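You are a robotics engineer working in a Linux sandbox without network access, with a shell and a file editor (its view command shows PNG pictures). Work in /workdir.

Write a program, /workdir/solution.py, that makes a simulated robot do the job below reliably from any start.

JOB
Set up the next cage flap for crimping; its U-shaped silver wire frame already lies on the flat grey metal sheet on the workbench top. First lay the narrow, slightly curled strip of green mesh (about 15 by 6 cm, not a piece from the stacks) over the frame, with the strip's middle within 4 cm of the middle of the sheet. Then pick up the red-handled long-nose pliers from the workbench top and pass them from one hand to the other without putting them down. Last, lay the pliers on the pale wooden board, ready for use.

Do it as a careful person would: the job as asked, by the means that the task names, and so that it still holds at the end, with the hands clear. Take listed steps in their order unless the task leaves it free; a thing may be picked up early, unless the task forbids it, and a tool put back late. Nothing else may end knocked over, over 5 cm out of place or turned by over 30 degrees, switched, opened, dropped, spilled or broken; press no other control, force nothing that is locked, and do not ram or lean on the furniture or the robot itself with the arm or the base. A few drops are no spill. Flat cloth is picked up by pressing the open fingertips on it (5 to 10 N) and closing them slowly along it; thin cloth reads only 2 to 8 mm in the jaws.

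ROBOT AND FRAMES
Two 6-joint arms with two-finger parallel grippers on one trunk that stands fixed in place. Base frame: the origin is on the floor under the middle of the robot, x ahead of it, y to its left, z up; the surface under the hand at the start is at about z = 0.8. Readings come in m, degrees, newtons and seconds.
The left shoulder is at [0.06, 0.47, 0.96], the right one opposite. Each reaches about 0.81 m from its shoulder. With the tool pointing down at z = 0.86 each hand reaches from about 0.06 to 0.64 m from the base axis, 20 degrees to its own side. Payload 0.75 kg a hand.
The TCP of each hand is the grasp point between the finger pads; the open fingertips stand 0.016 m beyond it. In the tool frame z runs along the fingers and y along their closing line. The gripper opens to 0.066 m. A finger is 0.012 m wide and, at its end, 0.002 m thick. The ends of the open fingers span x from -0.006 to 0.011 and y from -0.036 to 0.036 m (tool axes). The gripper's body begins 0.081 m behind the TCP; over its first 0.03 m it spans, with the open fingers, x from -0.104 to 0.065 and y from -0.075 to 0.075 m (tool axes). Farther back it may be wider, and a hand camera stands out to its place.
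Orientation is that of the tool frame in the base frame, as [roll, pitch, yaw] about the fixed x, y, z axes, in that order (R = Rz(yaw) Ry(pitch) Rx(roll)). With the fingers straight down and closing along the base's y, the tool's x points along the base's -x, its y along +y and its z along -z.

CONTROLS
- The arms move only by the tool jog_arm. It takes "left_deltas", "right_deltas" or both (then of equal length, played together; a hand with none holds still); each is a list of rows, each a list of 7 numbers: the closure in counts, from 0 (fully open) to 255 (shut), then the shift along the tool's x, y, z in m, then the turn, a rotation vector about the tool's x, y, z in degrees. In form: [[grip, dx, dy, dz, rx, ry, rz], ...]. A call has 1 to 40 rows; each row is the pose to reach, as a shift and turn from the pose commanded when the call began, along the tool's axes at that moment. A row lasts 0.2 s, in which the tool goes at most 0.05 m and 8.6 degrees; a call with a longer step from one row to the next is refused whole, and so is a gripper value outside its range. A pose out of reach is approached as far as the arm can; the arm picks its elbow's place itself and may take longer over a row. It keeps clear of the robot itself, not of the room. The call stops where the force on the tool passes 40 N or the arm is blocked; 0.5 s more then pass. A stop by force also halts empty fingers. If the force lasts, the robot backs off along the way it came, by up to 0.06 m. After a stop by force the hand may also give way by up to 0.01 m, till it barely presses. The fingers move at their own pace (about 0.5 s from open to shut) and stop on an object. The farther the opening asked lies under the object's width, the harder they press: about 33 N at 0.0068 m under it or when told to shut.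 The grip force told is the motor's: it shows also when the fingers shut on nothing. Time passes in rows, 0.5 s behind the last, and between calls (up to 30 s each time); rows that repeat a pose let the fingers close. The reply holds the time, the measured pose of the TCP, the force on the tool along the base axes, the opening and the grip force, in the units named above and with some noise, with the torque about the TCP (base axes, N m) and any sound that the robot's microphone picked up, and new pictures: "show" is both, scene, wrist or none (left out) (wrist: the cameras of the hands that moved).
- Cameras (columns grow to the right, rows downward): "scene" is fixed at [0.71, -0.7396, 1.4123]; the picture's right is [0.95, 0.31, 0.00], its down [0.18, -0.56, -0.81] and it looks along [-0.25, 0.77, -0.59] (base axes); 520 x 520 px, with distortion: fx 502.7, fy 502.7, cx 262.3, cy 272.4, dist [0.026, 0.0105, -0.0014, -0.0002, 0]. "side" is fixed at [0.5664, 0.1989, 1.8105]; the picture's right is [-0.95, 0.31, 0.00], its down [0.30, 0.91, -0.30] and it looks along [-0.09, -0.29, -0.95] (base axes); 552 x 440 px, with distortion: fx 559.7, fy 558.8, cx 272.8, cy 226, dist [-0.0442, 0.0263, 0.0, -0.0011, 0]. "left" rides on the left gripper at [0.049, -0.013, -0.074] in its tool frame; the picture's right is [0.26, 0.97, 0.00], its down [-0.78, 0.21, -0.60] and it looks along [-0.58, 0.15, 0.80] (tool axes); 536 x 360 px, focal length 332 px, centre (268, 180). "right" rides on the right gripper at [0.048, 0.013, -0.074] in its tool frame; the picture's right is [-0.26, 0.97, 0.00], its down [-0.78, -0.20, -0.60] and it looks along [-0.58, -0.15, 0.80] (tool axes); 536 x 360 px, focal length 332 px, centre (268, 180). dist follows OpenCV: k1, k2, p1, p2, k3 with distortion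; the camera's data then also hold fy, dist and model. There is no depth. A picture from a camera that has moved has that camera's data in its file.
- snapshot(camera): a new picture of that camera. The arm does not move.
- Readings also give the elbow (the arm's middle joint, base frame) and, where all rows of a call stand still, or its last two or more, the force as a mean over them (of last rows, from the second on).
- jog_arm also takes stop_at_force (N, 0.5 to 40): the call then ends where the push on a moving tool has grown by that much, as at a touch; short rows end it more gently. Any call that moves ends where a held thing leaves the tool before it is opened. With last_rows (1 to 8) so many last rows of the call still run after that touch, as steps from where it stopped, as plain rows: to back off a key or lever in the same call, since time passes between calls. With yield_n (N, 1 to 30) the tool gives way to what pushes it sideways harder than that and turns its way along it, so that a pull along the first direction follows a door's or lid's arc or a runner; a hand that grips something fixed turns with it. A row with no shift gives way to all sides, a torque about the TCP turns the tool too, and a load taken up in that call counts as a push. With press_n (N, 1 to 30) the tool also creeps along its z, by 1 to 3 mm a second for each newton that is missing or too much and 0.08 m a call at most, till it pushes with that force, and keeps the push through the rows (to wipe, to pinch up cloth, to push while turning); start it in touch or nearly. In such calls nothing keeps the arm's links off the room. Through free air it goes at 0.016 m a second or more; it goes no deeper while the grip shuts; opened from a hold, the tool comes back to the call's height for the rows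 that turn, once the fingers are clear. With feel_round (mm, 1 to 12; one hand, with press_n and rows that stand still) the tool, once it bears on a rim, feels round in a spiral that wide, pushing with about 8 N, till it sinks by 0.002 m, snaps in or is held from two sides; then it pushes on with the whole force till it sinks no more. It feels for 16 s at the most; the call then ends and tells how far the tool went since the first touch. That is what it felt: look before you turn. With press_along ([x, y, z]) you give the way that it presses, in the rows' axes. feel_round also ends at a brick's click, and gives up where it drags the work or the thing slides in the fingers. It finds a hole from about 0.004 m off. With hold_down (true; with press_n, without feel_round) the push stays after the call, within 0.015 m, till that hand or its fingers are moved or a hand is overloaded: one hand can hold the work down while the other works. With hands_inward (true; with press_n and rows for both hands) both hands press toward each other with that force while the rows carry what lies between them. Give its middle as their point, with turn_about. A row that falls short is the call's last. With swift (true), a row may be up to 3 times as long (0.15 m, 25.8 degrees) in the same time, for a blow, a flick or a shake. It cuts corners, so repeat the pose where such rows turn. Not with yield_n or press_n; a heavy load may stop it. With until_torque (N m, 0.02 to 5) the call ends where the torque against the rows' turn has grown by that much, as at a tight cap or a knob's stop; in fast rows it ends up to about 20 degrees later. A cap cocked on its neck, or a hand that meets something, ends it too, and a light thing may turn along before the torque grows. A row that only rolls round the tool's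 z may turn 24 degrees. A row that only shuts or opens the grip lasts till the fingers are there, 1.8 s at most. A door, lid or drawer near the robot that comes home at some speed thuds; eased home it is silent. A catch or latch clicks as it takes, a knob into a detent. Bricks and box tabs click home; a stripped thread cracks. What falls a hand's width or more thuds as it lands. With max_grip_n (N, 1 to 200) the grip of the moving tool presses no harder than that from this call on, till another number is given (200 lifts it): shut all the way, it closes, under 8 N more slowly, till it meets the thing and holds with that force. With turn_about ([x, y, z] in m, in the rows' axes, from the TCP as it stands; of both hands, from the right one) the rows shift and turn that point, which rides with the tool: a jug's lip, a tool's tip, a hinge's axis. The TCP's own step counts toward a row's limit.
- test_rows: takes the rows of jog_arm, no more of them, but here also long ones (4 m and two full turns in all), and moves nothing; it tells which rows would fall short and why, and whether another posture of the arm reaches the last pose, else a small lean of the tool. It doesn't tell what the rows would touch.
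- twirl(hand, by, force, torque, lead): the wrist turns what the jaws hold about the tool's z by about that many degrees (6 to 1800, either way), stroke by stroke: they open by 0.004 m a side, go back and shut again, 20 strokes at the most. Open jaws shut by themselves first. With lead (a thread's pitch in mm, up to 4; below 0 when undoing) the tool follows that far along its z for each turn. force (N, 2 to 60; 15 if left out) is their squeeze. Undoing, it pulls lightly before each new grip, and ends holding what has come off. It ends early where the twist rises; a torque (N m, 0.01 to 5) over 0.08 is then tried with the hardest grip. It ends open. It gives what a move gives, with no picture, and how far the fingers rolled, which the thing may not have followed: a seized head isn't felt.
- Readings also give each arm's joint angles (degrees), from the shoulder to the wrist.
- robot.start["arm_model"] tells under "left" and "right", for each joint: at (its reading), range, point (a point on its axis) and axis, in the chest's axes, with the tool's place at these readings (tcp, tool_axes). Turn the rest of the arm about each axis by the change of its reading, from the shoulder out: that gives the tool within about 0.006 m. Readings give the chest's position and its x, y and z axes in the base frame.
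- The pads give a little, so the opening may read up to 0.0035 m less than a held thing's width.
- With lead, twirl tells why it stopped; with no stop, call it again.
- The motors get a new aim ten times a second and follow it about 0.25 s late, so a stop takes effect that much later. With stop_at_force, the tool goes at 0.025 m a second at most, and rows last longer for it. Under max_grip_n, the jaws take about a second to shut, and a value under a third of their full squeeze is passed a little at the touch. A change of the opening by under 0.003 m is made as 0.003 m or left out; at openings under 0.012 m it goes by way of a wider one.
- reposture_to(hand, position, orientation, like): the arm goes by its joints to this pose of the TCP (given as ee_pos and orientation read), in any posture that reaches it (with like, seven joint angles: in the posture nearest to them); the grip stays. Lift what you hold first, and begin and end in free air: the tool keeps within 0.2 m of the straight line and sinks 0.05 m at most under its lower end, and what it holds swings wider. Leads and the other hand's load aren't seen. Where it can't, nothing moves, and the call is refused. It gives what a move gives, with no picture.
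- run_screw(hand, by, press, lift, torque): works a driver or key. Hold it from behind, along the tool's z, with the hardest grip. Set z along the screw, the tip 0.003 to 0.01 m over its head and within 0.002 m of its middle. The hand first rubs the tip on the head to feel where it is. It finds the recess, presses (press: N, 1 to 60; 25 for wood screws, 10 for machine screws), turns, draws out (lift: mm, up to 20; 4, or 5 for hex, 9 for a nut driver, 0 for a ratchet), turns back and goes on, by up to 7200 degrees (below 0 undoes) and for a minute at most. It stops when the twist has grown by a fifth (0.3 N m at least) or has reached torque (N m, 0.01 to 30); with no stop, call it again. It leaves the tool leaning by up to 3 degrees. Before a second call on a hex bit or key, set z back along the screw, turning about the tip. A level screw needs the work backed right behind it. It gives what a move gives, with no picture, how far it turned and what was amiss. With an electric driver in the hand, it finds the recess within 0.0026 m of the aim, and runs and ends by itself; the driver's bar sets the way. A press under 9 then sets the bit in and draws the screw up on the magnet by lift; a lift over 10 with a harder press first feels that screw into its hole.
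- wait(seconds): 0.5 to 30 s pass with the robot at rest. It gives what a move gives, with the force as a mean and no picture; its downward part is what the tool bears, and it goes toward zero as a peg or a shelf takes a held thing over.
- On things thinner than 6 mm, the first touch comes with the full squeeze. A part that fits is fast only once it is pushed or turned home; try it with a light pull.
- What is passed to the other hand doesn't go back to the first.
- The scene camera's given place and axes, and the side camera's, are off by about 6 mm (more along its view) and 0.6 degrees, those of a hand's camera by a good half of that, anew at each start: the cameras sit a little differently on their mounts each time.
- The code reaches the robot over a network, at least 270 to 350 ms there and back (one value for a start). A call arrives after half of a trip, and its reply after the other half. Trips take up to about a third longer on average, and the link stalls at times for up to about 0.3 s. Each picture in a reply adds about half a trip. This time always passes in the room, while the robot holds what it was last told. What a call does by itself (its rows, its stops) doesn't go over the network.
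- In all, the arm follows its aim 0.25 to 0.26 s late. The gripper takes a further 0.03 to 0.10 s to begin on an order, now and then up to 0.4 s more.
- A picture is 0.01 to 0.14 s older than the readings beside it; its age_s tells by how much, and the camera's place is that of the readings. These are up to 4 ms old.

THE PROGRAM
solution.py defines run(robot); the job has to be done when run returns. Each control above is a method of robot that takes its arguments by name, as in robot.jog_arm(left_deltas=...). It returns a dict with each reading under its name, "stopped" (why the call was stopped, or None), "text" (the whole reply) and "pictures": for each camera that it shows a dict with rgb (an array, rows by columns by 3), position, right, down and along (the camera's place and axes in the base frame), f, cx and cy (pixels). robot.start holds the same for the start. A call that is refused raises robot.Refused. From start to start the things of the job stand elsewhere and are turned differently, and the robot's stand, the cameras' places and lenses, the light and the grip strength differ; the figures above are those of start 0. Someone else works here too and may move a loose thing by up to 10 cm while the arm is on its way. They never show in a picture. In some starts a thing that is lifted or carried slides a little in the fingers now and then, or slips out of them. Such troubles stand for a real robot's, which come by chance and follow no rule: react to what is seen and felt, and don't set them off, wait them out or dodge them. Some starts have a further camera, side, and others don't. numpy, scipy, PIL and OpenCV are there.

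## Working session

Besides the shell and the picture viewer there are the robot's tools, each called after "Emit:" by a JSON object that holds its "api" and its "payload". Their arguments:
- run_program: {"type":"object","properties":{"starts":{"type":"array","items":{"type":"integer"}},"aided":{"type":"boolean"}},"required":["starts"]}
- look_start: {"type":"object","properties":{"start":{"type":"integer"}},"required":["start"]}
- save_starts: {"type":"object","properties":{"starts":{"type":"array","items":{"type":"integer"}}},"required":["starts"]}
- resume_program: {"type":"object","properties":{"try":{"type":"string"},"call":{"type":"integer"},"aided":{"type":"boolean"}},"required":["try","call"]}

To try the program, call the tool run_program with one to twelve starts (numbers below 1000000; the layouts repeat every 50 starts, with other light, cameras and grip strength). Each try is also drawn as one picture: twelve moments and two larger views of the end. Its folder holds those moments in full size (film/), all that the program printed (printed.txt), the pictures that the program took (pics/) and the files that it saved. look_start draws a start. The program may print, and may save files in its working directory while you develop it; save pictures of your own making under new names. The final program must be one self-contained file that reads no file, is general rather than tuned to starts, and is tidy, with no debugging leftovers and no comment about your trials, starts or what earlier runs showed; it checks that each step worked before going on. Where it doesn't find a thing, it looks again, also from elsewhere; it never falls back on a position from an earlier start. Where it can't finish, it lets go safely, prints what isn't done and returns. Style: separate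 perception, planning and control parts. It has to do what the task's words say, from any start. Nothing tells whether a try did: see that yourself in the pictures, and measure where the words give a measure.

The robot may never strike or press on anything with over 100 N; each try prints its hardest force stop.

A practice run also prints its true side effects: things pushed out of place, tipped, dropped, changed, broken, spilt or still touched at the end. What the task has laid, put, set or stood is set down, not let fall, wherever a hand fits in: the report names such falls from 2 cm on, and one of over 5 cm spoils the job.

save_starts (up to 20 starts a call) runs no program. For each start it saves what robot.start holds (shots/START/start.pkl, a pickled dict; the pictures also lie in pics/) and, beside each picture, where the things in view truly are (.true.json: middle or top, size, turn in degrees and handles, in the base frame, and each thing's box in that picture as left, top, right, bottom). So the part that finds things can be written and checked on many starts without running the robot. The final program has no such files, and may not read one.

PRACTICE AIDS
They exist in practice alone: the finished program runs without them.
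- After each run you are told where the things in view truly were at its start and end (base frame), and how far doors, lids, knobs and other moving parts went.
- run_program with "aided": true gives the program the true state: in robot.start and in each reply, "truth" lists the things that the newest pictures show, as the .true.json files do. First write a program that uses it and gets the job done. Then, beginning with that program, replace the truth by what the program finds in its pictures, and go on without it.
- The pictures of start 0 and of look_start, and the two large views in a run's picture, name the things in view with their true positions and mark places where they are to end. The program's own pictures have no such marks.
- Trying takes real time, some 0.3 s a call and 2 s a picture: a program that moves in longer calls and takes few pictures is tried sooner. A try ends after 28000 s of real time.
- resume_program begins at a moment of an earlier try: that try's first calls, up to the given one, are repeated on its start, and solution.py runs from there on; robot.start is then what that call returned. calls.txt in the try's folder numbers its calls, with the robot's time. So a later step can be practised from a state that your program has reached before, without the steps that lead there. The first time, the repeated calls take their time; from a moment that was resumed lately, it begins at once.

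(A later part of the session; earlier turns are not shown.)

```bash
cd /workdir && sed -n '/^class Job/,$p' solution.py | head -c 29500
```

```text
class Job:
    """Does the steps in their order; each is checked, and tried anew from a fresh look if it fails."""

    def __init__(self, robot):
        self.rig = Rig(robot)
        self.arms = self.rig.arms
        self.things, self.clutter = {}, None
        self.loads = {}
        self.resting = set()
        self.strip_place = self.board_seen_by = None
        self.first_hand = self.second_hand = self.taking = None
        self.least_overlap, self.setbacks = 0.47, 0
        self.to_do = ["lay the strip over the frame", "pass the pliers from hand to hand", "lay the pliers on the board"]

    def planner(self, moving=None):
        return Planner(self.rig.calibration, self.things, self.clutter, moving)

    # ---- Hands -------------------------------------------------------------------------

    def rest(self, hand):
        """Take an empty hand up and out of the way."""
        arm = self.arms[hand]
        if hand not in self.resting:
            if arm.pose.p[2] < BENCH_Z + 0.09:
                self.back_off(arm)
            arm.swing(tool_pose(*RESTS[hand]))
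            self.resting.add(hand)
        if arm.closure:
            arm.open_to(FULL_OPENING)

    def use(self, hand):
        """This hand's arm, with the other hand out of its way."""
        self.rest(OTHER[hand])
        self.resting.discard(hand)
        return self.arms[hand]

    @staticmethod
    def back_off(arm):
        """Draw the fingers up, and then back along themselves."""
        pose = arm.pose
        arm.trace([pose.shifted(0.012 * UP - 0.01 * pose.R[:, 2]), pose.shifted(0.04 * UP - 0.04 * pose.R[:, 2])], 0.008)

    def let_go(self, arm):
        arm.open_to(self.loads[arm.hand].opening)
        del self.loads[arm.hand]
        self.back_off(arm)
        arm.open_to(FULL_OPENING)

    def grasp(self, arm, load):
        """Shut the fingers on a thing and check that it is as wide as it should be."""
        self.loads[arm.hand] = load
        arm.squeeze(load.squeeze)
        self.check_hold(arm)

    def check_hold(self, arm):
        load = self.loads[arm.hand]
        if not load.widths[0] < arm.width < load.widths[1]:
            raise Trouble(f"the {arm.hand} hand reads {arm.width * 1000:.0f} mm on the {load.name}")

    def check_level(self, arm, before):
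        """Check that the pliers have not tipped in the fingers since this shot; each new grip is allowed more."""
        self.check_hold(arm)
        sights = self.rig.sights([before, self.rig.shoot(arm.hand, learn=False)])
        pliers = self.rig.tool_in(before, arm.hand) @ self.loads[arm.hand].hold.inverse()
        if handles_overlap(*sights, pliers) < self.least_overlap:
            self.least_overlap -= 0.16
            raise Trouble(f"the pliers shifted in the {arm.hand} hand")

    def carry(self, arm, goal):
        """Take the held thing to a pose in the air, first rising to its height."""
        load = self.loads[arm.hand]
        tool = goal @ load.hold
        if tool.p[2] > arm.pose.p[2] + 0.005:
            arm.trace([arm.pose.at_height(tool.p[2])], 0.008)
        arm.arrive(tool, load.hold.inverse().apply(STRIP_POINTS if load.name == "strip" else PLIERS_POINTS))
        self.check_hold(arm)

    def set_down(self, arm, goal):
        """Lower the held thing till it rests in this pose, and let go of it."""
        load = self.loads[arm.hand]
        above = (goal @ load.hold).shifted(0.012 * UP)
        arm.trace([above], 0.008)
        arm.settle(above, 0.003, 0.004, 2)
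        arm.lower_onto(goal @ load.hold)
        self.things[load.name] = goal
        self.let_go(arm)

    def recover(self):
        """Set down whatever is held where it is, and take both hands away."""
        if len(self.loads) == 2:
            giver = self.arms[self.first_hand]
            self.let_go(giver if giver.closure < 255 else self.arms[OTHER[giver.hand]])
        for hand, load in list(self.loads.items()):
            arm = self.arms[hand]
            below = self.things[load.name] = self.resting_pose(load.name, arm.pose @ load.hold.inverse())
            aloft = arm.pose.p[2] > (below @ load.hold).p[2] + 0.015
            if aloft:
                arm.squeeze(load.squeeze)
            if aloft and arm.width > 0.002:
                if load.name == "pliers" and hand != self.first_hand:
                    self.second_hand = hand
                self.set_down(arm, below)
            else:
                self.let_go(arm)
        for hand in sorted(HANDS, key=lambda hand: hand == self.first_hand):
            self.rest(hand)

    def withdraw(self):
        for _ in range(4):
            try:
                return self.recover()
            except Trouble as trouble:
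                print(f"While withdrawing, {trouble}.")

    def persist(self, step, tries):
        """Repeat a step until it tells that it is done."""
        reasons = ["it took too many moves"]
        for _ in range(tries):
            try:
                if step():
                    return
            except Trouble as trouble:
                reasons.append(str(trouble))
                self.setbacks += 1
                print(f"Trying again: {trouble}.")
                self.withdraw()
                if reasons[-4:].count(reasons[-1]) == 4:
                    break
        raise Trouble(reasons[-1])

    # ---- Looking -----------------------------------------------------------------------

    def look_round(self, rounds):
        shots = []
        for hand in HANDS:
            arm = self.use(hand)
            for place in rounds[hand]:
                arm.swing(tool_pose(*place))
                shots.append(self.rig.shoot(hand))
            self.rest(hand)
            shots.append(self.rig.shoot(hand))
        return shots + [self.rig.shoot(camera) for camera in self.rig.room_cameras]

    def note(self, name, sights, near=None):
        """Look for a thing in these sights and keep its pose; tells whether it is there."""
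        pose, score = PATTERNS[name].search(sights, near)
        if score > PATTERNS[name].enough:
            self.things[name] = pose
        return score > PATTERNS[name].enough

    def survey(self):
        """Calibrate the hands and find the things of the job and what else stands about."""
        shots = [self.rig.shoot(hand) for hand in HANDS]
        for rounds in (ROUNDS, FURTHER_ROUNDS):
            shots += self.look_round(rounds)
            for hand in HANDS:
                self.rig.calibration.learn_tips(hand, [shot.picture for shot in shots if shot.camera == hand])
            sights = self.rig.sights(shots)
            missing = [name for name in PATTERNS if not self.note(name, sights)]
            if not missing:
                self.clutter = clutter_heights(sights, self.things, self.rig.calibration.first_seam_y)
                return True
        raise Trouble(f"no {' and no '.join(missing)} could be seen")

    def search_everywhere(self, name):
        for hand in HANDS:
            self.rest(hand)
        if not self.note(name, self.rig.room_sights(), self.things[name].p):
            if not any(self.note(name, self.rig.sights(self.look_round(rounds))) for rounds in (ROUNDS, FURTHER_ROUNDS)):
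                raise Trouble(f"the {name} could not be seen")

    def inspect(self, hand, name):
        """Look at a thing from above, following it if it has moved; gives the shot that shows it.

        Each further look, and each one after a setback, is from another side.
        """
        arm = self.arms[hand]
        for look in range(4):
            last = self.things[name]
            middle = last.apply(HANDLES_MIDDLE if name == "pliers" else np.zeros(3))
            direction = bearing(middle - arm.model.shoulder) + ASIDES[(self.setbacks + look) % len(ASIDES)]
            self.use(hand).swing(self.planner().viewpoint(hand, middle, VIEW_DISTANCES[name], direction))
            shot = self.rig.shoot(hand)
            if not self.note(name, [self.rig.sight(shot)], middle):
                self.search_everywhere(name)
            elif apart(self.things[name], last) < 0.035:
                return shot
        raise Trouble(f"the {hand} hand's camera did not find the {name}")

    def has_moved(self, name):
        """Look whether the sheet or the board is still in its place, and note its new one if not."""
        sights = self.rig.room_sights()
        pose, score = PATTERNS[name].search(sights, self.things[name].p)
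        if score < PATTERNS[name].match(sights, self.things[name], 0.015, 0.0015, (-3.0, 0.0, 3.0))[1] + 0.1:
            return False
        self.things[name] = pose
        return True

    def resting_pose(self, name, pose):
        """The pose in which a thing would lie level on what is under it."""
        middle = pose.apply(PLIERS_MIDDLE if name == "pliers" else np.zeros(3))
        support = max(height * (covers(self.things[base], size, middle) > 0) for base, size, height in
                      (("sheet", SHEET_SIZE, 0.004), ("board", BOARD_SIZE, BOARD_HEIGHT)))
        return flat_pose(*pose.p[:2], BENCH_Z + support + (PLIERS if name == "pliers" else STRIP_WIRES).height, pose.yaw)

    def measure_strip(self, shot, reach):
        pose = fit_strip(self.rig.sight(shot), self.resting_pose("strip", self.things["strip"]), reach)
        if pose is None:
            raise Trouble("the strip's wires did not show where they were expected")
        self.things["strip"] = pose
        return pose

    def measure_pliers(self, shots):
        guess = self.resting_pose("pliers", self.things["pliers"])
        pose = fit_pliers(self.rig.sights(shots), guess, (0.008, 0.008, 0.001), (1.0, 1.0, 6.0))
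        if pose is None:
            raise Trouble("the pliers' handles did not show where they were expected")
        self.things["pliers"] = self.resting_pose("pliers", pose)
        return self.things["pliers"]

    def sights_beside(self, arm, shots):
        """Shots of what this hand holds, each moved along by as much as the hand has crept since."""
        sights = self.rig.sights(shots)
        for sight, shot in zip(sights, shots):
            sight.pose = arm.pose @ self.rig.tool_in(shot, arm.hand).inverse() @ sight.pose
        return sights

    def held_pliers(self, arm, shots):
        """The pliers' pose in the frame of the tool that holds them."""
        sights, guess = self.sights_beside(arm, shots), arm.pose @ self.loads[arm.hand].hold.inverse()
        guess = PLIERS.match(sights[:1], guess, 0.03, 0.0015, np.arange(-9.0, 9.1, 3.0))[0]
        pose = fit_pliers(sights, guess, 0.008, 5.0)
        if pose is None:
            raise Trouble("the pliers' handles did not show in the other hand")
        return arm.pose.inverse() @ pose

    # ---- The strip ---------------------------------------------------------------------

    def find_frame(self):
        """Note the strip's place on the sheet: along it, halfway from its middle to the frame's."""
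        sight = self.rig.sight(self.inspect("right", "sheet"))
        x, y, _ = np.clip(frame_middle(sight, self.things["sheet"]) / 2, -0.012, 0.012)
        self.strip_place = flat_pose(x, y, STRIP_WIRES.height + 0.002, 0.0)
        return True

    def take_strip(self, arm, hold):
        """Come down over the strip, lining the fingers up with its edges, and grip it."""
        for height in (0.05, 0.02, 0.02, 0.02):
            before = self.things["strip"]
            arm.swing((before @ hold).shifted(height * UP))
            arm.settle((before @ hold).shifted(height * UP), 0.003 if height > 0.03 else 0.0012)
            tool = self.measure_strip(self.rig.shoot(arm.hand), (0.005, 0.03)) @ hold
            if apart(self.things["strip"], before) > 0.009:
                raise Trouble("the strip is not where it was")
            if height < 0.03 and abs((arm.pose.p - tool.p) @ tool.R[:, 1]) < 0.0012:
                break
        if not arm.lower_onto(tool.shifted(0.002 * UP)):
            raise Trouble("the fingers did not get down beside the strip")
        self.grasp(arm, Load("strip", hold, FULL_OPENING, STRIP_SQUEEZE, STRIP_WIDTHS))

    def move_strip(self):
        """Move the strip once; tells whether it then lies over the frame."""
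        hand = self.planner("strip").strip_move(self.things["sheet"] @ self.strip_place)[0]
        self.measure_strip(self.inspect(hand, "strip"), 0.016)
        chosen, hold, goal = self.planner("strip").strip_move(self.things["sheet"] @ self.strip_place)
        if chosen != hand:
            return False
        arm = self.arms[hand]
        self.take_strip(arm, hold)
        arm.trace([arm.pose.shifted(0.04 * UP)], 0.008)
        self.carry(arm, goal.shifted(STRIP_CLEARANCE))
        on_sheet = self.things["sheet"].inverse() @ goal
        if self.has_moved("sheet") and np.linalg.norm(on_sheet.p) < 0.04:
            goal = self.things["sheet"] @ on_sheet
            self.carry(arm, goal.shifted(STRIP_CLEARANCE))
        self.set_down(arm, goal)
        return self.strip_is_laid()

    def strip_is_laid(self):
        sight = self.rig.sight(self.inspect("right", "sheet"))
        seen = self.note("strip", [sight], self.things["sheet"].p)
        return seen and apart(self.things["strip"], self.things["sheet"]) < 0.03

    # ---- The pliers --------------------------------------------------------------------

    def plan_pliers(self, hand):
        move = self.planner().pliers_move(hand, to_pass=not self.second_hand)
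        return replace(move, cost=move.cost + 6 * (self.first_hand == OTHER[hand]))

    def choose_hand(self):
        """The best move on the pliers and a shot of them; each hand judges its reach by its own camera."""
        hands, moves, shots = [self.second_hand] if self.second_hand else HANDS, {}, {}
        while True:
            moves.update({hand: self.plan_pliers(hand) for hand in hands if hand not in shots})
            hand = min(hands, key=lambda hand: (moves[hand].cost, hand in shots))
            if hand in shots:
                return moves[hand], shots[hand]
            if self.board_seen_by != (self.second_hand or OTHER[hand]):
                self.board_seen_by = self.second_hand or OTHER[hand]
                self.inspect(self.board_seen_by, "board")
            shots[hand] = self.inspect(hand, "pliers")
            self.measure_pliers([shots[hand]])
            moves[hand] = self.plan_pliers(hand)

    def last_look(self, grip, shot):
        """Look at the pliers from close by, the way that the fingers will come, and plan the move anew."""
        before = self.measure_pliers([shot])
        direction = before.yaw + grip.site.direction + grip.skew + grip.swing
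        self.use(grip.hand).swing(self.planner().viewpoint(grip.hand, before.apply(HANDLES_MIDDLE), 0.16, direction))
        if apart(self.measure_pliers([shot, self.rig.shoot(grip.hand)]), before) > 0.012:
            raise Trouble("the pliers are not where they were")
        return self.plan_pliers(grip.hand)

    def straddle_pliers(self, grip):
        """Come down on the pliers as they lie, with a finger on either side."""
        arm, tool = self.arms[grip.hand], self.things["pliers"] @ grip.hold
        arm.open_to(grip.opening)
        if grip.site.lift:
            forward = heading(self.things["pliers"].yaw + grip.site.direction + grip.skew / 2 + grip.swing)
            there = any(arm.glide_to(tool.shifted(grip.site.lift * UP), forward) for _ in range(4))
        else:
            arm.swing(tool.shifted(0.035 * UP - 0.01 * tool.R[:, 2]))
            arm.trace([tool.shifted(0.02 * UP)], 0.005)
            arm.settle(tool.shifted(0.02 * UP), 0.002, 0.005)
            there = arm.lower_onto(tool, 0.005)
        if not there:
            raise Trouble("the fingers did not get down beside the pliers")

    def take_pliers(self, grip):
        self.straddle_pliers(grip)
        self.first_hand = grip.hand
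        self.grasp(self.arms[grip.hand], Load.of_pliers(grip))

    def shift_pliers(self, move):
        """Slide or nudge the pliers to a move's goal on the bench."""
        arm, site = self.arms[move.grip.hand], move.grip.site
        if move.way:
            self.take_pliers(move.grip)
            try:
                arm.trace(move.way, site.pace)
            finally:
                self.let_go(arm)
        else:
            self.straddle_pliers(move.grip)
            arm.open_to(NUDGE_OPENING)
            arm.open_to(site.opening)
            self.back_off(arm)
            arm.open_to(FULL_OPENING)
        self.things["pliers"] = move.goal

    def pick_pliers(self):
        """Pick the pliers up and give the grip, or shift them nearer to that and give None."""
        move, shot = self.choose_hand()
        if np.isfinite(move.cost):
            move = self.last_look(move.grip, shot)
        if not np.isfinite(move.cost):
            raise Trouble("the pliers lie out of reach")
        if move.goal:
            self.shift_pliers(move)
            return None
        arm = self.arms[move.grip.hand]
        self.take_pliers(move.grip)
        lying = self.rig.shoot(arm.hand, learn=False)
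        arm.trace([arm.pose.shifted(0.045 * UP)], 0.008)
        self.check_level(arm, lying)
        return move.grip

    def reach_round(self, taker, giver, grip):
        """Bring the open fingers round the handle that the other hand holds, looking again as they come nearer.

        The pliers tip over in a grip that is a few millimetres too deep, so the last looks set its depth.
        """
        def place(back=0.0):
            tool = (giver.pose @ in_hand @ grip.hold).shifted((rise - grip.site.depth) * UP)
            return tool.shifted(-back * tool.R[:, 2])

        in_hand, rise = self.loads[giver.hand].hold.inverse(), 0.0
        handles = (giver.pose @ in_hand).apply(HANDLES_MIDDLE)
        taker.swing(self.planner().viewpoint(taker.hand, handles, 0.24, bearing(place().R[:, 2]) * 0.4))
        shots = [self.rig.shoot(taker.hand)]
        in_hand = self.held_pliers(giver, shots)
        taker.arrive(place(0.045).shifted(0.003 * UP))
        shots.append(self.rig.shoot(taker.hand))
        in_hand = self.held_pliers(giver, shots)
        if place().R[:, 2] @ giver.pose.R[:, 2] > np.cos(np.radians(PASS_ANGLE - 8)):
            raise Trouble("the pliers hang too far askew for the other hand")
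        taker.open_to(grip.site.opening)
        taker.trace([place(0.024)], 0.005)
        taker.settle(place(0.024), 0.0015, 0.002)
        for _ in range(4):
            taker.trace([place()], 0.004)
            taker.note_lag()
            sights = self.sights_beside(giver, [shots[-1], self.rig.shoot(taker.hand, learn=False)])
            seen = fit_pliers(sights, giver.pose @ in_hand, 0.004, 2.0)
            if seen is not None:
                rise = np.clip((seen @ grip.hold).p[2] - (giver.pose @ in_hand @ grip.hold).p[2], 0.0, 0.004)
            if apart(taker.pose, place()) < 0.0025 and abs(taker.pose.p[2] - place().p[2]) < 0.0016:
                break

    def pass_pliers(self):
        """Bring the pliers from the bench through one hand into the other; tells whether they got there."""
        if self.second_hand:
            return True
        giving = self.pick_pliers()
        if giving is None:
            return False
        planner = self.planner()
        taking = planner.taking(giving)[1]
        giver, taker = self.arms[giving.hand], self.arms[taking.hand]
        self.carry(giver, planner.meeting(giving, taking))
        self.resting.discard(taker.hand)
        self.reach_round(taker, giver, taking)
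        self.grasp(taker, Load.of_pliers(taking))
        shared = self.rig.shoot(taker.hand, learn=False)
        self.let_go(giver)
        self.check_hold(taker)
        self.second_hand, self.taking = taker.hand, taking
        self.check_level(taker, shared)
        return True

    def lay_pliers(self):
        """Lay the pliers on the board, picking them up again if they were lost; tells whether they lie there."""
        if self.second_hand not in self.loads:
            if self.pliers_are_laid():
                return True
            self.taking = self.pick_pliers()
            if self.taking is None:
                return False
        arm, goal = self.use(self.second_hand), self.planner().laying(self.taking)[1]
        if goal is None:
            raise Trouble("the board is out of reach")
        self.carry(arm, goal.shifted(PLIERS_CLEARANCE))
        if self.has_moved("board"):
            return False
        self.set_down(arm, goal)
        return self.pliers_are_laid()

    def pliers_are_laid(self):
        shot = self.inspect(self.second_hand, "board")
        if not self.note("pliers", [self.rig.sight(shot)], self.things["pliers"].p):
            return False
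        return covers(self.things["board"], BOARD_SIZE, self.measure_pliers([shot]).apply(PLIERS_BULK)).min() > -0.005

    # ---- The whole job -----------------------------------------------------------------

    def do(self):
        self.persist(self.survey, 2)
        self.persist(self.find_frame, 3)
        steps = list(zip(self.to_do, (self.move_strip, self.pass_pliers, self.lay_pliers), (8, 14, 10)))
        for words, step, tries in steps:
            self.persist(step, tries)
            self.to_do.remove(words)
        self.to_do.append("make sure that the strip still lies over the frame")
        self.persist(lambda: self.strip_is_laid() or self.move_strip(), 4)


def run(robot):
    job = Job(robot)
    try:
        job.do()
        print("Done: the strip lies over the frame, and the pliers changed hands and lie on the board.")
    except (Trouble, robot.Refused) as trouble:
        print(f"Not done: {'; '.join(job.to_do)}. In the end {trouble}.")
    finally:
        job.withdraw()
```

Emit:
{"api": "run_program", "payload": {"starts": [40,41,42,43,44,45,46,47,48,49]}}

```text
start 40: the program ran to its end; ended at 242 s after 110 calls; force stops 0; side effects: none; picture: runs/086_start40/film.png
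truly, at the start (base frame, m): curled fifteen by six centimetre mesh panel middle [0.328, -0.075, 0.807], turned -62.0 degrees; zinc sheet middle [0.41, -0.28, 0.801], turned -90.0 degrees; long-nose pliers middle [0.636, -0.16, 0.807], turned -2.0 degrees; cage base board middle [0.33, 0.201, 0.807], turned 101.0 degrees; wire frame middle [0.451, -0.259, 0.803], turned -90.0 degrees; long-nose pliers handle middle [0.616, -0.136, 0.807], turned to 0.0 degrees (shut 0.0, open 30.0); bottle cap middle [0.589, -0.481, 0.995], turned -70.0 degrees; water bottle middle [0.589, -0.481, 0.899], turned -70.0 degrees; finished mesh flap middle [0.598, 0.244, 0.822], turned 138.0 degrees; finished mesh flap middle [0.597, 0.252, 0.829], turned 138.0 degrees; finished mesh flap middle [0.601, 0.246, 0.825], turned 137.0 degrees; finished mesh flap middle [0.602, 0.254, 0.836], turned 139.0 degrees; finished mesh flap middle [0.594, 0.243, 0.812], turned 136.0 degrees; finished mesh flap middle [0.597, 0.256, 0.832], turned 134.0 degrees; finished mesh flap middle [0.59, 0.249, 0.815], turned 135.0 degrees; finished mesh flap middle [0.592, 0.245, 0.808], turned 137.0 degrees
truly, at the end (base frame, m): curled fifteen by six centimetre mesh panel middle [0.402, -0.265, 0.81], turned 180.0 degrees; zinc sheet middle [0.41, -0.28, 0.801], turned -90.0 degrees; long-nose pliers middle [0.345, 0.199, 0.822], turned 87.0 degrees; cage base board middle [0.33, 0.201, 0.807], turned 101.0 degrees; wire frame middle [0.451, -0.259, 0.803], turned -90.0 degrees; long-nose pliers handle middle [0.319, 0.18, 0.822], turned to 1.3 degrees (shut 0.0, open 30.0); bottle cap middle [0.589, -0.481, 0.995], turned -70.0 degrees; water bottle middle [0.589, -0.481, 0.899], turned -70.0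 degrees
truly, parts that move: long-nose pliers handle turns from 0 (shut) to 30 (open) degrees: 0 at the start, 0 to 1.3 on the way, 1.3 at the end; row of wire tips turns from 0 (shut) to 120 (open) degrees: -0 at the start, -0 to -0 on the way, -0 at the end; row of wire tips turns from 0 (shut) to 120 (open) degrees: -0 at the start, -0 to -0 on the way, -0 at the end; row of wire tips turns from 0 (shut) to 120 (open) degrees: -0 at the start, -0 to -0 on the way, -0 at the end; row of wire tips turns from 0 (shut) to 120 (open) degrees: -0 at the start, -0 to -0 on the way, -0 at the end; row of wire tips turns from 0 (shut) to 120 (open) degrees: -0 at the start, -0 to -0 on the way, -0 at the end; row of wire tips turns from 0 (shut) to 120 (open) degrees: -0 at the start, -0 to -0 on the way, -0 at the end; row of wire tips turns from 0 (shut) to 120 (open) degrees: -0 at the start, -0 to -0 on the way, -0 at the end
Done: the strip lies over the frame, and the pliers changed hands and lie on the board.

start 41: the program ran to its end; ended at 309 s after 127 calls; force stops 1, the hardest at 40 N; side effects: none; picture: runs/086_start41/film.png
truly, at the start (base frame, m): curled fifteen by six centimetre mesh panel middle [0.35, 0.043, 0.807], turned 22.0 degrees; zinc sheet middle [0.41, -0.18, 0.801], turned -90.0 degrees; long-nose pliers middle [0.673, -0.075, 0.807], turned 109.0 degrees; cage base board middle [0.357, 0.25, 0.807], turned -96.0 degrees; wire frame middle [0.451, -0.159, 0.803], turned -90.0 degrees; bottle cap middle [0.589, -0.381, 0.995], turned -70.0 degrees; water bottle middle [0.589, -0.381, 0.899], turned -70.0 degrees; long-nose pliers handle middle [0.658, -0.102, 0.807], turned to 0.0 degrees (shut 0.0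, open 30.0)
truly, at the end (base frame, m): curled fifteen by six centimetre mesh panel middle [0.395, -0.17, 0.81], turned -1.0 degrees; zinc sheet middle [0.41, -0.18, 0.801], turned -90.0 degrees; long-nose pliers middle [0.366, 0.249, 0.822], turned 85.0 degrees; cage base board middle [0.357, 0.25, 0.807], turned -96.0 degrees; long-nose pliers handle middle [0.341, 0.23, 0.822], turned to 0.9 degrees (shut 0.0, open 30.0); bottle cap middle [0.589, -0.381, 0.995], turned -70.0 degrees; wire frame middle [0.451, -0.159, 0.803], turned -90.0 degrees; water bottle middle [0.589, -0.381, 0.899], turned -70.0 degrees
truly, parts that move: long-nose pliers handle turns from 0 (shut) to 30 (open) degrees: 0 at the start, 0 to 0.9 on the way, 0.9 at the end; row of wire ends turns from 0 (shut) to 100 (open) degrees: -0 at the start, -0 to -0 on the way, -0 at the end; row of wire tips turns from 0 (shut) to 120 (open) degrees: -0 at the start, -0 to -0 on the way, -0 at the end
Trying again: the right hand was stopped: stopped in row 7 (right hand): the force on the tool passed its limit at 40 N (the readings are from after the stop); the commanded pose is now the measured one.
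Done: the strip lies over the frame, and the pliers changed hands and lie on the board.

start 42: the program ran to its end; ended at 325 s after 138 calls; force stops 0; side effects: none; picture: runs/086_start42/film.png
truly, at the start (base frame, m): curled fifteen by six centimetre mesh panel middle [0.419, 0.083, 0.807], turned 176.0 degrees; zinc sheet middle [0.41, -0.23, 0.801], turned -90.0 degrees; long-nose pliers middle [0.67, -0.114, 0.807], turned 95.0 degrees; cage base board middle [0.312, 0.205, 0.807], turned 179.0 degrees; wire frame middle [0.451, -0.209, 0.803], turned -90.0 degrees; finished mesh flap middle [0.597, 0.294, 0.822], turned 138.0 degrees; finished mesh flap middle [0.596, 0.302, 0.829], turned 138.0 degrees; finished mesh flap middle [0.601, 0.296, 0.825], turned 137.0 degrees; finished mesh flap middle [0.602, 0.304, 0.836], turned 139.0 degrees; finished mesh flap middle [0.597, 0.306, 0.832], turned 134.0 degrees; finished mesh flap middle [0.594, 0.294, 0.812], turned 136.0 degrees; finished mesh flap middle [0.59, 0.3, 0.815], turned 135.0 degrees; finished mesh flap middle [0.592, 0.296, 0.808], turned 137.0 degrees; finished mesh flap middle [0.591, 0.311, 0.819], turned 131.0 degrees; finished mesh flap middle [0.591, 0.298, 0.802], turned 131.0 degrees; finished mesh flap middle [0.593, 0.299, 0.805], turned 133.0 degrees
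truly, at the end (base frame, m): curled fifteen by six centimetre mesh panel middle [0.403, -0.219, 0.81], turned 179.0 degrees; zinc sheet middle [0.41, -0.23, 0.801], turned -90.0 degrees; long-nose pliers middle [0.321, 0.214, 0.822], turned 178.0 degrees; cage base board middle [0.312, 0.205, 0.807], turned 179.0 degrees; long-nose pliers handle middle [0.341, 0.19, 0.822], turned to 0.0 degrees (shut 0.0, open 30.0); wire frame middle [0.451, -0.209, 0.803], turned -90.0 degrees; bottle cap middle [0.589, -0.431, 0.995], turned -70.0 degrees; water bottle middle [0.589, -0.431, 0.899], turned -70.0 degrees
truly, parts that move: row of wire tips turns from 0 (shut) to 120 (open) degrees: -0 at the start, -0 to -0 on the way, -0 at the end; row of wire ends turns from 0 (shut) to 100 (open) degrees: 0 at the start, 0 to 0 on the way, 0 at the end; row of wire tips turns from 0 (shut) to 120 (open) degrees: -0 at the start, -0 to -0 on the way, -0 at the end; long-nose pliers handle turns from 0 (shut) to 30 (open) degrees: 0 at the start, 0 to 0.4 on the way, 0 at the end; row of wire tips turns from 0 (shut) to 120 (open) degrees: -0 at the start, -0 to -0 on the way, -0 at the end; row of wire tips turns from 0 (shut) to 120 (open) degrees: -0 at the start, -0 to -0 on the way, -0 at the end; row of wire tips turns from 0 (shut) to 120 (open) degrees: -0 at the start, -0 to -0 on the way, -0 at the end; row of wire tips turns from 0 (shut) to 120 (open) degrees: -0 at the start, -0 to -0 on the way, -0 at the end
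Done: the strip lies over the frame, and the pliers changed hands and lie on the board.

start 43: the program ran to its end; ended at 224 s after 101 calls; force stops 0; side effects: none; picture: runs/086_start43/film.png
truly, at the start (base frame, m): curled fifteen by six centimetre mesh panel middle [0.296, -0.069, 0.807], turned -132.0 degrees; zinc sheet middle [0.41, -0.28, 0.801], turned -90.0 degrees; long-nose pliers middle [0.656, -0.131, 0.807], turned -4.0 degrees; cage base board middle [0.38, 0.1, 0.807], turned 0.0 degrees; wire frame middle [0.451, -0.259, 0.803], turned -90.0 degrees; bottle cap middle [0.589, -0.481, 0.995], turned -70.0 degrees; water bottle middle [0.589, -0.481, 0.899], turned -70.0 degrees; long-nose pliers handle middle [0.637, -0.106, 0.807], turned to 0.0 degrees (shut 0.0, open 30.0); spike stand middle [0.726, 0.083, 0.867], turned -90.0 degrees; finished mesh flap middle [0.597, 0.244, 0.822], turned 138.0 degrees; mesh square middle [0.741, 0.083, 0.848], turned -90.0 degrees; finished mesh flap middle [0.594, 0.244, 0.812], turned 136.0 degrees; mesh square middle [0.742, 0.084, 0.844], turned -90.0 degrees; mesh square middle [0.742, 0.083, 0.846], turned -90.0 degrees; finished mesh flap middle [0.59, 0.25, 0.815], turned 135.0 degrees; finished mesh flap middle [0.601, 0.246, 0.825], turned 137.0 degrees
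truly, at the end (base frame, m): curled fifteen by six centimetre mesh panel middle [0.404, -0.27, 0.81], turned 180.0 degrees; zinc sheet middle [0.41, -0.28, 0.801], turned -90.0 degrees; long-nose pliers middle [0.382, 0.107, 0.822], turned 179.0 degrees; cage base board middle [0.38, 0.1, 0.807], turned 0.0 degrees; wire frame middle [0.451, -0.259, 0.803], turned -90.0 degrees; bottle cap middle [0.589, -0.481, 0.995], turned -70.0 degrees; water bottle middle [0.589, -0.481, 0.899], turned -70.0 degrees; long-nose pliers handle middle [0.403, 0.084, 0.822], turned to 0.5 degrees (shut 0.0, open 30.0)
truly, parts that move: long-nose pliers handle turns from 0 (shut) to 30 (open) degrees: 0 at the start, 0 to 0.7 on the way, 0.5 at the end; row of wire tips turns from 0 (shut) to 120 (open) degrees: -0 at the start, -0 to -0 on the way, -0 at the end; row of wire tips turns from 0 (shut) to 120 (open) degrees: -0 at the start, -0 to -0 on the way, -0 at the end; row of wire tips turns from 0 (shut) to 120 (open) degrees: -0 at the start, -0 to -0 on the way, -0 at the end; row of wire tips turns from 0 (shut) to 120 (open) degrees: -0 at the start, -0 to -0 on the way, -0 at the end; row of wire tips turns from 0 (shut) to 120 (open) degrees: -0 at the start, -0 to -0 on the way, -0 at the end; row of wire tips turns from 0 (shut) to 120 (open) degrees: -0 at the start, -0 to -0 on the way, -0 at the end; row of wire tips turns from 0 (shut) to 120 (open) degrees: -0 at the start, -0 to -0 on the way, -0 at the end
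Done: the strip lies over the frame, and the pliers changed hands and lie on the board.

start 44: the program ran to its end; ended at 308 s after 137 calls; force stops 0; side effects: none; picture: runs/086_start44/film.png
truly, at the start (base frame, m): curled fifteen by six centimetre mesh panel middle [0.406, -0.043, 0.807], turned -9.0 degrees; zinc sheet middle [0.46, -0.23, 0.801], turned -90.0 degrees; long-nose pliers middle [0.709, -0.033, 0.807], turned -140.0 degrees; cage base board middle [0.362, 0.238, 0.807], turned 108.0 degrees; wire frame middle [0.501, -0.209, 0.803], turned -90.0 degrees; bottle cap middle [0.639, -0.431, 0.995], turned -70.0 degrees; water bottle middle [0.639, -0.431, 0.899], turned -70.0 degrees; long-nose pliers handle middle [0.74, -0.037, 0.807], turned to 0.0 degrees (shut 0.0, open 30.0)
truly, at the end (base frame, m): curled fifteen by six centimetre mesh panel middle [0.45, -0.218, 0.81], turned -180.0 degrees; zinc sheet middle [0.46, -0.23, 0.801], turned -90.0 degrees; long-nose pliers middle [0.357, 0.236, 0.822], turned -87.0 degrees; cage base board middle [0.362, 0.238, 0.807], turned 108.0 degrees; long-nose pliers handle middle [0.38, 0.258, 0.822], turned to 0.4 degrees (shut 0.0, open 30.0); wire frame middle [0.501, -0.209, 0.803], turned -90.0 degrees; bottle cap middle [0.639, -0.431, 0.995], turned -70.0 degrees
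truly, parts that move: long-nose pliers handle turns from 0 (shut) to 30 (open) degrees: 0 at the start, 0 to 0.4 on the way, 0.4 at the end
Trying again: the right hand was stopped: stopped in row 37 (right hand): the held thing left the tool; the commanded pose is now the measured one.
Done: the strip lies over the frame, and the pliers changed hands and lie on the board.

start 45: the program ran to its end; ended at 262 s after 115 calls; force stops 0; side effects: none; picture: runs/086_start45/film.png
truly, at the start (base frame, m): curled fifteen by six centimetre mesh panel middle [0.353, -0.008, 0.807], turned 155.0 degrees; zinc sheet middle [0.41, -0.23, 0.801], turned -90.0 degrees; long-nose pliers middle [0.711, -0.001, 0.807], turned 80.0 degrees; cage base board middle [0.38, 0.15, 0.807], turned 0.0 degrees; wire frame middle [0.451, -0.209, 0.803], turned -90.0 degrees; water bottle middle [0.589, -0.431, 0.899], turned -70.0 degrees
truly, at the end (base frame, m): curled fifteen by six centimetre mesh panel middle [0.4, -0.218, 0.81], turned -1.0 degrees; zinc sheet middle [0.41, -0.23, 0.801], turned -90.0 degrees; long-nose pliers middle [0.379, 0.157, 0.822], turned 179.0 degrees; cage base board middle [0.38, 0.15, 0.807], turned 0.0 degrees; wire frame middle [0.451, -0.209, 0.803], turned -90.0 degrees; long-nose pliers handle middle [0.399, 0.132, 0.822], turned to 1.1 degrees (shut 0.0, open 30.0); water bottle middle [0.589, -0.431, 0.899], turned -70.0 degrees
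truly, parts that move: long-nose pliers handle turns from 0 (shut) to 30 (open) degrees: 0 at the start, 0 to 1.2 on the way, 1.1 at the end; row of wire ends turns from 0 (shut) to 100 (open) degrees: -0 at the start, -0 to -0 on the way, -0 at the end; row of wire tips turns from 0 (shut) to 120 (open) degrees: -0 at the start, -0 to -0 on the way, -0 at the end; row of wire tips turns from 0 (shut) to 120 (open) degrees: -0 at the start, -0 to -0 on the way, -0 at the end; row of wire tips turns from 0 (shut) to 120 (open) degrees: -0 at the start, -0 to -0 on the way, -0 at the end; row of wire tips turns from 0 (shut) to 120 (open) degrees: -0 at the start, -0 to -0 on the way, -0 at the end; row of wire tips turns from 0 (shut) to 120 (open) degrees: -0 at the start, -0 to -0 on the way, -0 at the end; row of wire tips turns from 0 (shut) to 120 (open) degrees: -0 at the start, -0 to -0 on the way, -0 at the end
Done: the strip lies over the frame, and the pliers changed hands and lie on the board.

start 46: the program ran to its end; ended at 281 s after 117 calls; force stops 0; side effects: none; picture: runs/086_start46/film.png
truly, at the start (base frame, m): curled fifteen by six centimetre mesh panel middle [0.297, -0.008, 0.807], turned 172.0 degrees; zinc sheet middle [0.41, -0.23, 0.801], turned -90.0 degrees; long-nose pliers middle [0.608, -0.028, 0.807], turned 103.0 degrees; cage base board middle [0.311, 0.239, 0.807], turned 83.0 degrees; wire frame middle [0.451, -0.209, 0.803], turned -90.0 degrees; long-nose pliers handle middle [0.591, -0.054, 0.807], turned to 0.0 degrees (shut 0.0, open 30.0); bottle cap middle [0.589, -0.431, 0.995], turned -70.0 degrees; finished mesh flap middle [0.598, 0.294, 0.822], turned 138.0 degrees; finished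 mesh flap middle [0.594, 0.293, 0.812], turned 136.0 degrees; finished mesh flap middle [0.601, 0.296, 0.825], turned 137.0 degrees; finished mesh flap middle [0.597, 0.302, 0.829], turned 138.0 degrees; finished mesh flap middle [0.59, 0.299, 0.815], turned 135.0 degrees; finished mesh flap middle [0.597, 0.306, 0.832], turned 134.0 degrees; finished mesh flap middle [0.592, 0.295, 0.808], turned 137.0 degrees; finished mesh flap middle [0.602, 0.304, 0.836], turned 139.0 degrees; finished mesh flap middle [0.591, 0.298, 0.802], turned 131.0 degrees
truly, at the end (base frame, m): curled fifteen by six centimetre mesh panel middle [0.404, -0.216, 0.81], turned 0.0 degrees; zinc sheet middle [0.41, -0.23, 0.801], turned -90.0 degrees; long-nose pliers middle [0.321, 0.238, 0.822], turned 83.0 degrees; cage base board middle [0.311, 0.239, 0.807], turned 83.0 degrees; long-nose pliers handle middle [0.294, 0.22, 0.822], turned to 1.7 degrees (shut 0.0, open 30.0); wire frame middle [0.451, -0.209, 0.803], turned -90.0 degrees; bottle cap middle [0.589, -0.431, 0.995], turned -70.0 degrees; water bottle middle [0.589, -0.431, 0.899], turned -70.0 degrees
truly, parts that move: long-nose pliers handle turns from 0 (shut) to 30 (open) degrees: 0 at the start, 0 to 1.7 on the way, 1.7 at the end; row of wire tips turns from 0 (shut) to 120 (open) degrees: -0 at the start, -0 to -0 on the way, -0 at the end; row of wire tips turns from 0 (shut) to 120 (open) degrees: -0 at the start, -0 to -0 on the way, -0 at the end; row of wire tips turns from 0 (shut) to 120 (open) degrees: -0 at the start, -0 to -0 on the way, -0 at the end; row of wire tips turns from 0 (shut) to 120 (open) degrees: -0 at the start, -0 to -0 on the way, -0 at the end; row of wire tips turns from 0 (shut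) to 120 (open) degrees: -0 at the start, -0 to -0 on the way, -0 at the end; row of wire tips turns from 0 (shut) to 120 (open) degrees: -0 at the start, -0 to -0 on the way, -0 at the end; row of wire tips turns from 0 (shut) to 120 (open) degrees: -0 at the start, -0 to -0 on the way, -0 at the end
Done: the strip lies over the frame, and the pliers changed hands and lie on the board.

start 47: the program ran to its end; ended at 371 s after 168 calls; force stops 0; side effects: none; picture: runs/086_start47/film.png
truly, at the start (base frame, m): curled fifteen by six centimetre mesh panel middle [0.372, -0.062, 0.807], turned -94.0 degrees; zinc sheet middle [0.41, -0.23, 0.801], turned -90.0 degrees; long-nose pliers middle [0.709, -0.015, 0.807], turned -92.0 degrees; cage base board middle [0.363, 0.15, 0.807], turned -88.0 degrees; wire frame middle [0.451, -0.209, 0.803], turned -90.0 degrees; bottle cap middle [0.589, -0.431, 0.995], turned -70.0 degrees; water bottle middle [0.589, -0.431, 0.899], turned -70.0 degrees; mesh square middle [0.741, 0.133, 0.848], turned -90.0 degrees; spike stand middle [0.726, 0.133, 0.867], turned -90.0 degrees; mesh square middle [0.742, 0.133, 0.846], turned -90.0 degrees; mesh square middle [0.742, 0.133, 0.844], turned -90.0 degrees; mesh square middle [0.742, 0.133, 0.842], turned -90.0 degrees; mesh square middle [0.743, 0.133, 0.84], turned -90.0 degrees; mesh square middle [0.742, 0.133, 0.838], turned -91.0 degrees; mesh square middle [0.743, 0.132, 0.836], turned -91.0 degrees; mesh square middle [0.742, 0.134, 0.834], turned -93.0 degrees
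truly, at the end (base frame, m): curled fifteen by six centimetre mesh panel middle [0.395, -0.218, 0.81], turned 180.0 degrees; zinc sheet middle [0.41, -0.23, 0.801], turned -90.0 degrees; long-nose pliers middle [0.355, 0.148, 0.822], turned -85.0 degrees; cage base board middle [0.363, 0.15, 0.807], turned -88.0 degrees; wire frame middle [0.451, -0.209, 0.803], turned -90.0 degrees; long-nose pliers handle middle [0.377, 0.171, 0.822], turned to -0.0 degrees (shut 0.0, open 30.0); bottle cap middle [0.589, -0.431, 0.995], turned -70.0 degrees; water bottle middle [0.589, -0.431, 0.899], turned -70.0 degrees
truly, parts that move: row of wire tips turns from 0 (shut) to 120 (open) degrees: -0 at the start, -0 to -0 on the way, -0 at the end; row of wire ends turns from 0 (shut) to 100 (open) degrees: 0 at the start, 0 to 0 on the way, 0 at the end; row of wire tips turns from 0 (shut) to 120 (open) degrees: -0 at the start, -0 to -0 on the way, -0 at the end; long-nose pliers handle turns from 0 (shut) to 30 (open) degrees: 0 at the start, 0 to 0 on the way, -0 at the end; row of wire tips turns from 0 (shut) to 120 (open) degrees: -0 at the start, -0 to -0 on the way, -0 at the end; row of wire tips turns from 0 (shut) to 120 (open) degrees: -0 at the start, -0 to -0 on the way, -0 at the end; row of wire tips turns from 0 (shut) to 120 (open) degrees: -0 at the start, -0 to -0 on the way, -0 at the end; row of wire tips turns from 0 (shut) to 120 (open) degrees: -0 at the start, -0 to -0 on the way, -0 at the end
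Done: the strip lies over the frame, and the pliers changed hands and lie on the board.

start 48: the program ran to its end; ended at 203 s after 99 calls; force stops 0; side effects: none; picture: runs/086_start48/film.png
truly, at the start (base frame, m): curled fifteen by six centimetre mesh panel middle [0.408, -0.091, 0.807], turned 177.0 degrees; zinc sheet middle [0.41, -0.23, 0.801], turned -90.0 degrees; long-nose pliers middle [0.562, -0.015, 0.807], turned -62.0 degrees; cage base board middle [0.306, 0.156, 0.807], turned 87.0 degrees; wire frame middle [0.451, -0.209, 0.803], turned -90.0 degrees; long-nose pliers handle middle [0.573, 0.014, 0.807], turned to 0.0 degrees (shut 0.0, open 30.0); water bottle middle [0.589, -0.431, 0.899], turned -70.0 degrees; mesh square middle [0.741, 0.133, 0.848], turned -90.0 degrees; mesh square middle [0.742, 0.133, 0.846], turned -90.0 degrees; mesh square middle [0.742, 0.133, 0.844], turned -90.0 degrees; mesh square middle [0.742, 0.133, 0.842], turned -90.0 degrees; spike stand middle [0.726, 0.133, 0.867], turned -90.0 degrees; mesh square middle [0.743, 0.133, 0.84], turned -90.0 degrees; mesh square middle [0.742, 0.133, 0.838], turned -91.0 degrees; mesh square middle [0.743, 0.132, 0.836], turned -91.0 degrees; mesh square middle [0.742, 0.134, 0.834], turned -93.0 degrees
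truly, at the end (base frame, m): curled fifteen by six centimetre mesh panel middle [0.402, -0.22, 0.81], turned 180.0 degrees; zinc sheet middle [0.41, -0.23, 0.801], turned -90.0 degrees; long-nose pliers middle [0.297, 0.159, 0.822], turned -108.0 degrees; cage base board middle [0.306, 0.156, 0.807], turned 87.0 degrees; long-nose pliers handle middle [0.326, 0.171, 0.822], turned to 0.1 degrees (shut 0.0, open 30.0); wire frame middle [0.451, -0.209, 0.803], turned -90.0 degrees; water bottle middle [0.589, -0.431, 0.899], turned -70.0 degrees
truly, parts that move: long-nose pliers handle turns from 0 (shut) to 30 (open) degrees: 0 at the start, 0 to 0.2 on the way, 0.1 at the end; row of wire tips turns from 0 (shut) to 120 (open) degrees: -0 at the start, -0 to -0 on the way, -0 at the end; row of wire tips turns from 0 (shut) to 120 (open) degrees: -0 at the start, -0 to -0 on the way, -0 at the end; row of wire tips turns from 0 (shut) to 120 (open) degrees: -0 at the start, -0 to -0 on the way, -0 at the end; row of wire ends turns from 0 (shut) to 100 (open) degrees: -0 at the start, -0 to -0 on the way, -0 at the end; row of wire tips turns from 0 (shut) to 120 (open) degrees: -0 at the start, -0 to -0 on the way, -0 at the end; row of wire ends turns from 0 (shut) to 100 (open) degrees: -0 at the start, -0 to -0 on the way, -0 at the end
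Done: the strip lies over the frame, and the pliers changed hands and lie on the board.

start 49: the program ran to its end; ended at 233 s after 105 calls; force stops 0; side effects: none; picture: runs/086_start49/film.png
truly, at the start (base frame, m): curled fifteen by six centimetre mesh panel middle [0.292, -0.026, 0.807], turned 91.0 degrees; zinc sheet middle [0.41, -0.23, 0.801], turned -90.0 degrees; long-nose pliers middle [0.625, -0.072, 0.807], turned 83.0 degrees; cage base board middle [0.293, 0.254, 0.807], turned -98.0 degrees; wire frame middle [0.451, -0.209, 0.803], turned -90.0 degrees; long-nose pliers handle middle [0.6, -0.09, 0.807], turned to 0.0 degrees (shut 0.0, open 30.0); bottle cap middle [0.589, -0.431, 0.995], turned -70.0 degrees; water bottle middle [0.589, -0.431, 0.899], turned -70.0 degrees
truly, at the end (base frame, m): curled fifteen by six centimetre mesh panel middle [0.395, -0.219, 0.81], turned 0.0 degrees; zinc sheet middle [0.41, -0.23, 0.801], turned -90.0 degrees; long-nose pliers middle [0.301, 0.25, 0.822], turned 69.0 degrees; cage base board middle [0.293, 0.254, 0.807], turned -98.0 degrees; long-nose pliers handle middle [0.271, 0.24, 0.822], turned to 1.9 degrees (shut 0.0, open 30.0); wire frame middle [0.451, -0.209, 0.803], turned -90.0 degrees; bottle cap middle [0.589, -0.431, 0.995], turned -70.0 degrees; water bottle middle [0.589, -0.431, 0.899], turned -70.0 degrees
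truly, parts that move: long-nose pliers handle turns from 0 (shut) to 30 (open) degrees: 0 at the start, 0 to 1.9 on the way, 1.9 at the end; row of wire tips turns from 0 (shut) to 120 (open) degrees: -0 at the start, -0 to -0 on the way, -0 at the end; row of wire tips turns from 0 (shut) to 120 (open) degrees: -0 at the start, -0 to -0 on the way, -0 at the end; row of wire tips turns from 0 (shut) to 120 (open) degrees: -0 at the start, -0 to -0 on the way, -0 at the end; row of wire tips turns from 0 (shut) to 120 (open) degrees: -0 at the start, -0 to -0 on the way, -0 at the end; row of wire tips turns from 0 (shut) to 120 (open) degrees: -0 at the start, -0 to -0 on the way, -0 at the end; row of wire tips turns from 0 (shut) to 120 (open) degrees: -0 at the start, -0 to -0 on the way, -0 at the end
Done: the strip lies over the frame, and the pliers changed hands and lie on the board.
```

```bash
cd /workdir && python3 - <<'E'
import numpy as np
D={40:((.402,-.265),(.41,-.28),(.345,.199),(.33,.201)),41:((.395,-.17),(.41,-.18),(.366,.249),(.357,.25)),
42:((.403,-.219),(.41,-.23),(.321,.214),(.312,.205)),43:((.404,-.27),(.41,-.28),(.382,.107),(.38,.1)),
44:((.45,-.218),(.46,-.23),(.357,.236),(.362,.238)),45:((.4,-.218),(.41,-.23),(.379,.157),(.38,.15)),
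46:((.404,-.216),(.41,-.23),(.321,.238),(.311,.239)),47:((.395,-.218),(.41,-.23),(.355,.148),(.363,.15)),
48:((.402,-.22),(.41,-.23),(.297,.159),(.306,.156)),49:((.395,-.219),(.41,-.23),(.301,.25),(.293,.254))}
for k,(a,b,c,d) in D.items(): print(k,'strip-sheet %.1f cm'%(100*np.hypot(*np.subtract(a,b))),'pliers-board %.1f cm'%(100*np.hypot(*np.subtract(c,d))))
E
ls runs/086_start44 runs/086_start44/film; cat runs/086_start44/calls.txt | cut -c1-170 | sed -n 1,140p
```

```text
40 strip-sheet 1.7 cm pliers-board 1.5 cm
41 strip-sheet 1.8 cm pliers-board 0.9 cm
42 strip-sheet 1.3 cm pliers-board 1.3 cm
43 strip-sheet 1.2 cm pliers-board 0.7 cm
44 strip-sheet 1.6 cm pliers-board 0.5 cm
45 strip-sheet 1.6 cm pliers-board 0.7 cm
46 strip-sheet 1.5 cm pliers-board 1.0 cm
47 strip-sheet 1.9 cm pliers-board 0.8 cm
48 strip-sheet 1.3 cm pliers-board 0.9 cm
49 strip-sheet 1.9 cm pliers-board 0.9 cm
runs/086_start44:
calls.txt
film
film.png
pics
printed.txt
solution.py

runs/086_start44/film:
00_0s.png
01_19s.png
02_42s.png
03_62s.png
04_89s.png
05_119s.png
06_134s.png
07_160s.png
08_193s.png
09_227s.png
10_271s.png
11_308s.png
1 0.2 s snapshot
2 0.9 s snapshot
3 2.3 s reposture_to
4 5.3 s jog_arm
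5 6.4 s reposture_to
6 11.4 s jog_arm
7 11.8 s snapshot
8 18.8 s jog_arm
9 19.2 s snapshot
10 24.7 s jog_arm
11 25.1 s snapshot
12 28.9 s jog_arm
13 29.2 s snapshot
14 32.2 s jog_arm
15 32.6 s snapshot
16 36.6 s jog_arm
17 36.9 s snapshot
18 42.1 s jog_arm
19 42.5 s snapshot
20 50.5 s jog_arm
21 50.8 s snapshot
22 56.4 s jog_arm
23 56.8 s snapshot
24 60.9 s jog_arm
25 61.3 s snapshot
26 61.9 s snapshot
27 62.5 s snapshot
28 72.5 s jog_arm
29 72.9 s snapshot
30 76.0 s jog_arm
31 76.4 s snapshot
32 82.2 s jog_arm
33 82.6 s snapshot
34 84.3 s jog_arm
35 84.7 s snapshot
36 86.5 s jog_arm
37 86.8 s snapshot
38 89.0 s jog_arm
39 91.7 s jog_arm
40 93.9 s jog_arm
41 102.7 s jog_arm
42 103.8 s reposture_to
43 106.1 s jog_arm
44 107.8 s jog_arm
45 111.0 s jog_arm
46 112.3 s jog_arm
47 115.5 s jog_arm
48 118.9 s jog_arm
49 119.4 s snapshot
50 122.6 s jog_arm
51 122.9 s snapshot
52 124.7 s jog_arm
53 125.0 s snapshot
54 126.8 s jog_arm
55 128.1 s jog_arm
56 128.4 s snapshot
57 130.9 s jog_arm
58 133.6 s jog_arm
59 135.9 s jog_arm
60 138.1 s jog_arm
61 139.4 s jog_arm
62 139.8 s snapshot
63 140.3 s snapshot
64 142.4 s jog_arm
65 144.1 s jog_arm
66 145.6 s jog_arm
67 148.8 s jog_arm
68 150.1 s jog_arm
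69 153.6 s jog_arm
70 153.9 s snapshot
71 160.2 s jog_arm
72 162.7 s jog_arm
73 163.0 s snapshot
74 165.9 s jog_arm
75 170.6 s jog_arm
76 171.0 s snapshot
77 176.6 s jog_arm
78 177.0 s snapshot
79 182.5 s jog_arm
80 185.0 s jog_arm
81 186.9 s jog_arm
82 189.0 s jog_arm
83 190.6 s jog_arm
84 192.1 s jog_arm
85 193.5 s jog_arm
86 196.8 s jog_arm
87 202.8 s jog_arm
88 204.3 s jog_arm
89 207.2 s jog_arm
90 208.7 s jog_arm
91 211.7 s jog_arm
92 212.1 s snapshot
93 214.9 s jog_arm
94 215.2 s snapshot
95 219.2 s jog_arm
96 221.7 s jog_arm
97 223.5 s jog_arm
98 225.6 s jog_arm
99 227.4 s jog_arm
100 227.8 s snapshot
101 230.2 s jog_arm
102 230.6 s snapshot
103 232.8 s jog_arm
104 236.6 s jog_arm
105 237.9 s jog_arm
106 241.8 s jog_arm
107 242.2 s snapshot
108 247.8 s jog_arm
109 249.1 s jog_arm
110 249.5 s snapshot
111 251.3 s jog_arm
112 253.5 s jog_arm
113 255.8 s jog_arm
114 256.2 s snapshot
115 258.3 s jog_arm
116 258.6 s snapshot
117 260.1 s jog_arm
118 263.2 s jog_arm
119 264.9 s jog_arm
120 265.2 s snapshot
121 270.9 s jog_arm
122 272.6 s jog_arm
123 276.7 s jog_arm
124 278.4 s jog_arm
125 278.7 s snapshot
126 279.3 s snapshot
127 281.8 s jog_arm
128 283.5 s jog_arm
129 284.9 s jog_arm
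130 288.0 s jog_arm
131 289.5 s jog_arm
132 296.2 s jog_arm
133 296.6 s snapshot
134 299.7 s jog_arm
135 303.2 s jog_arm
136 303.5 s snapshot
137 307.6 s jog_arm
```

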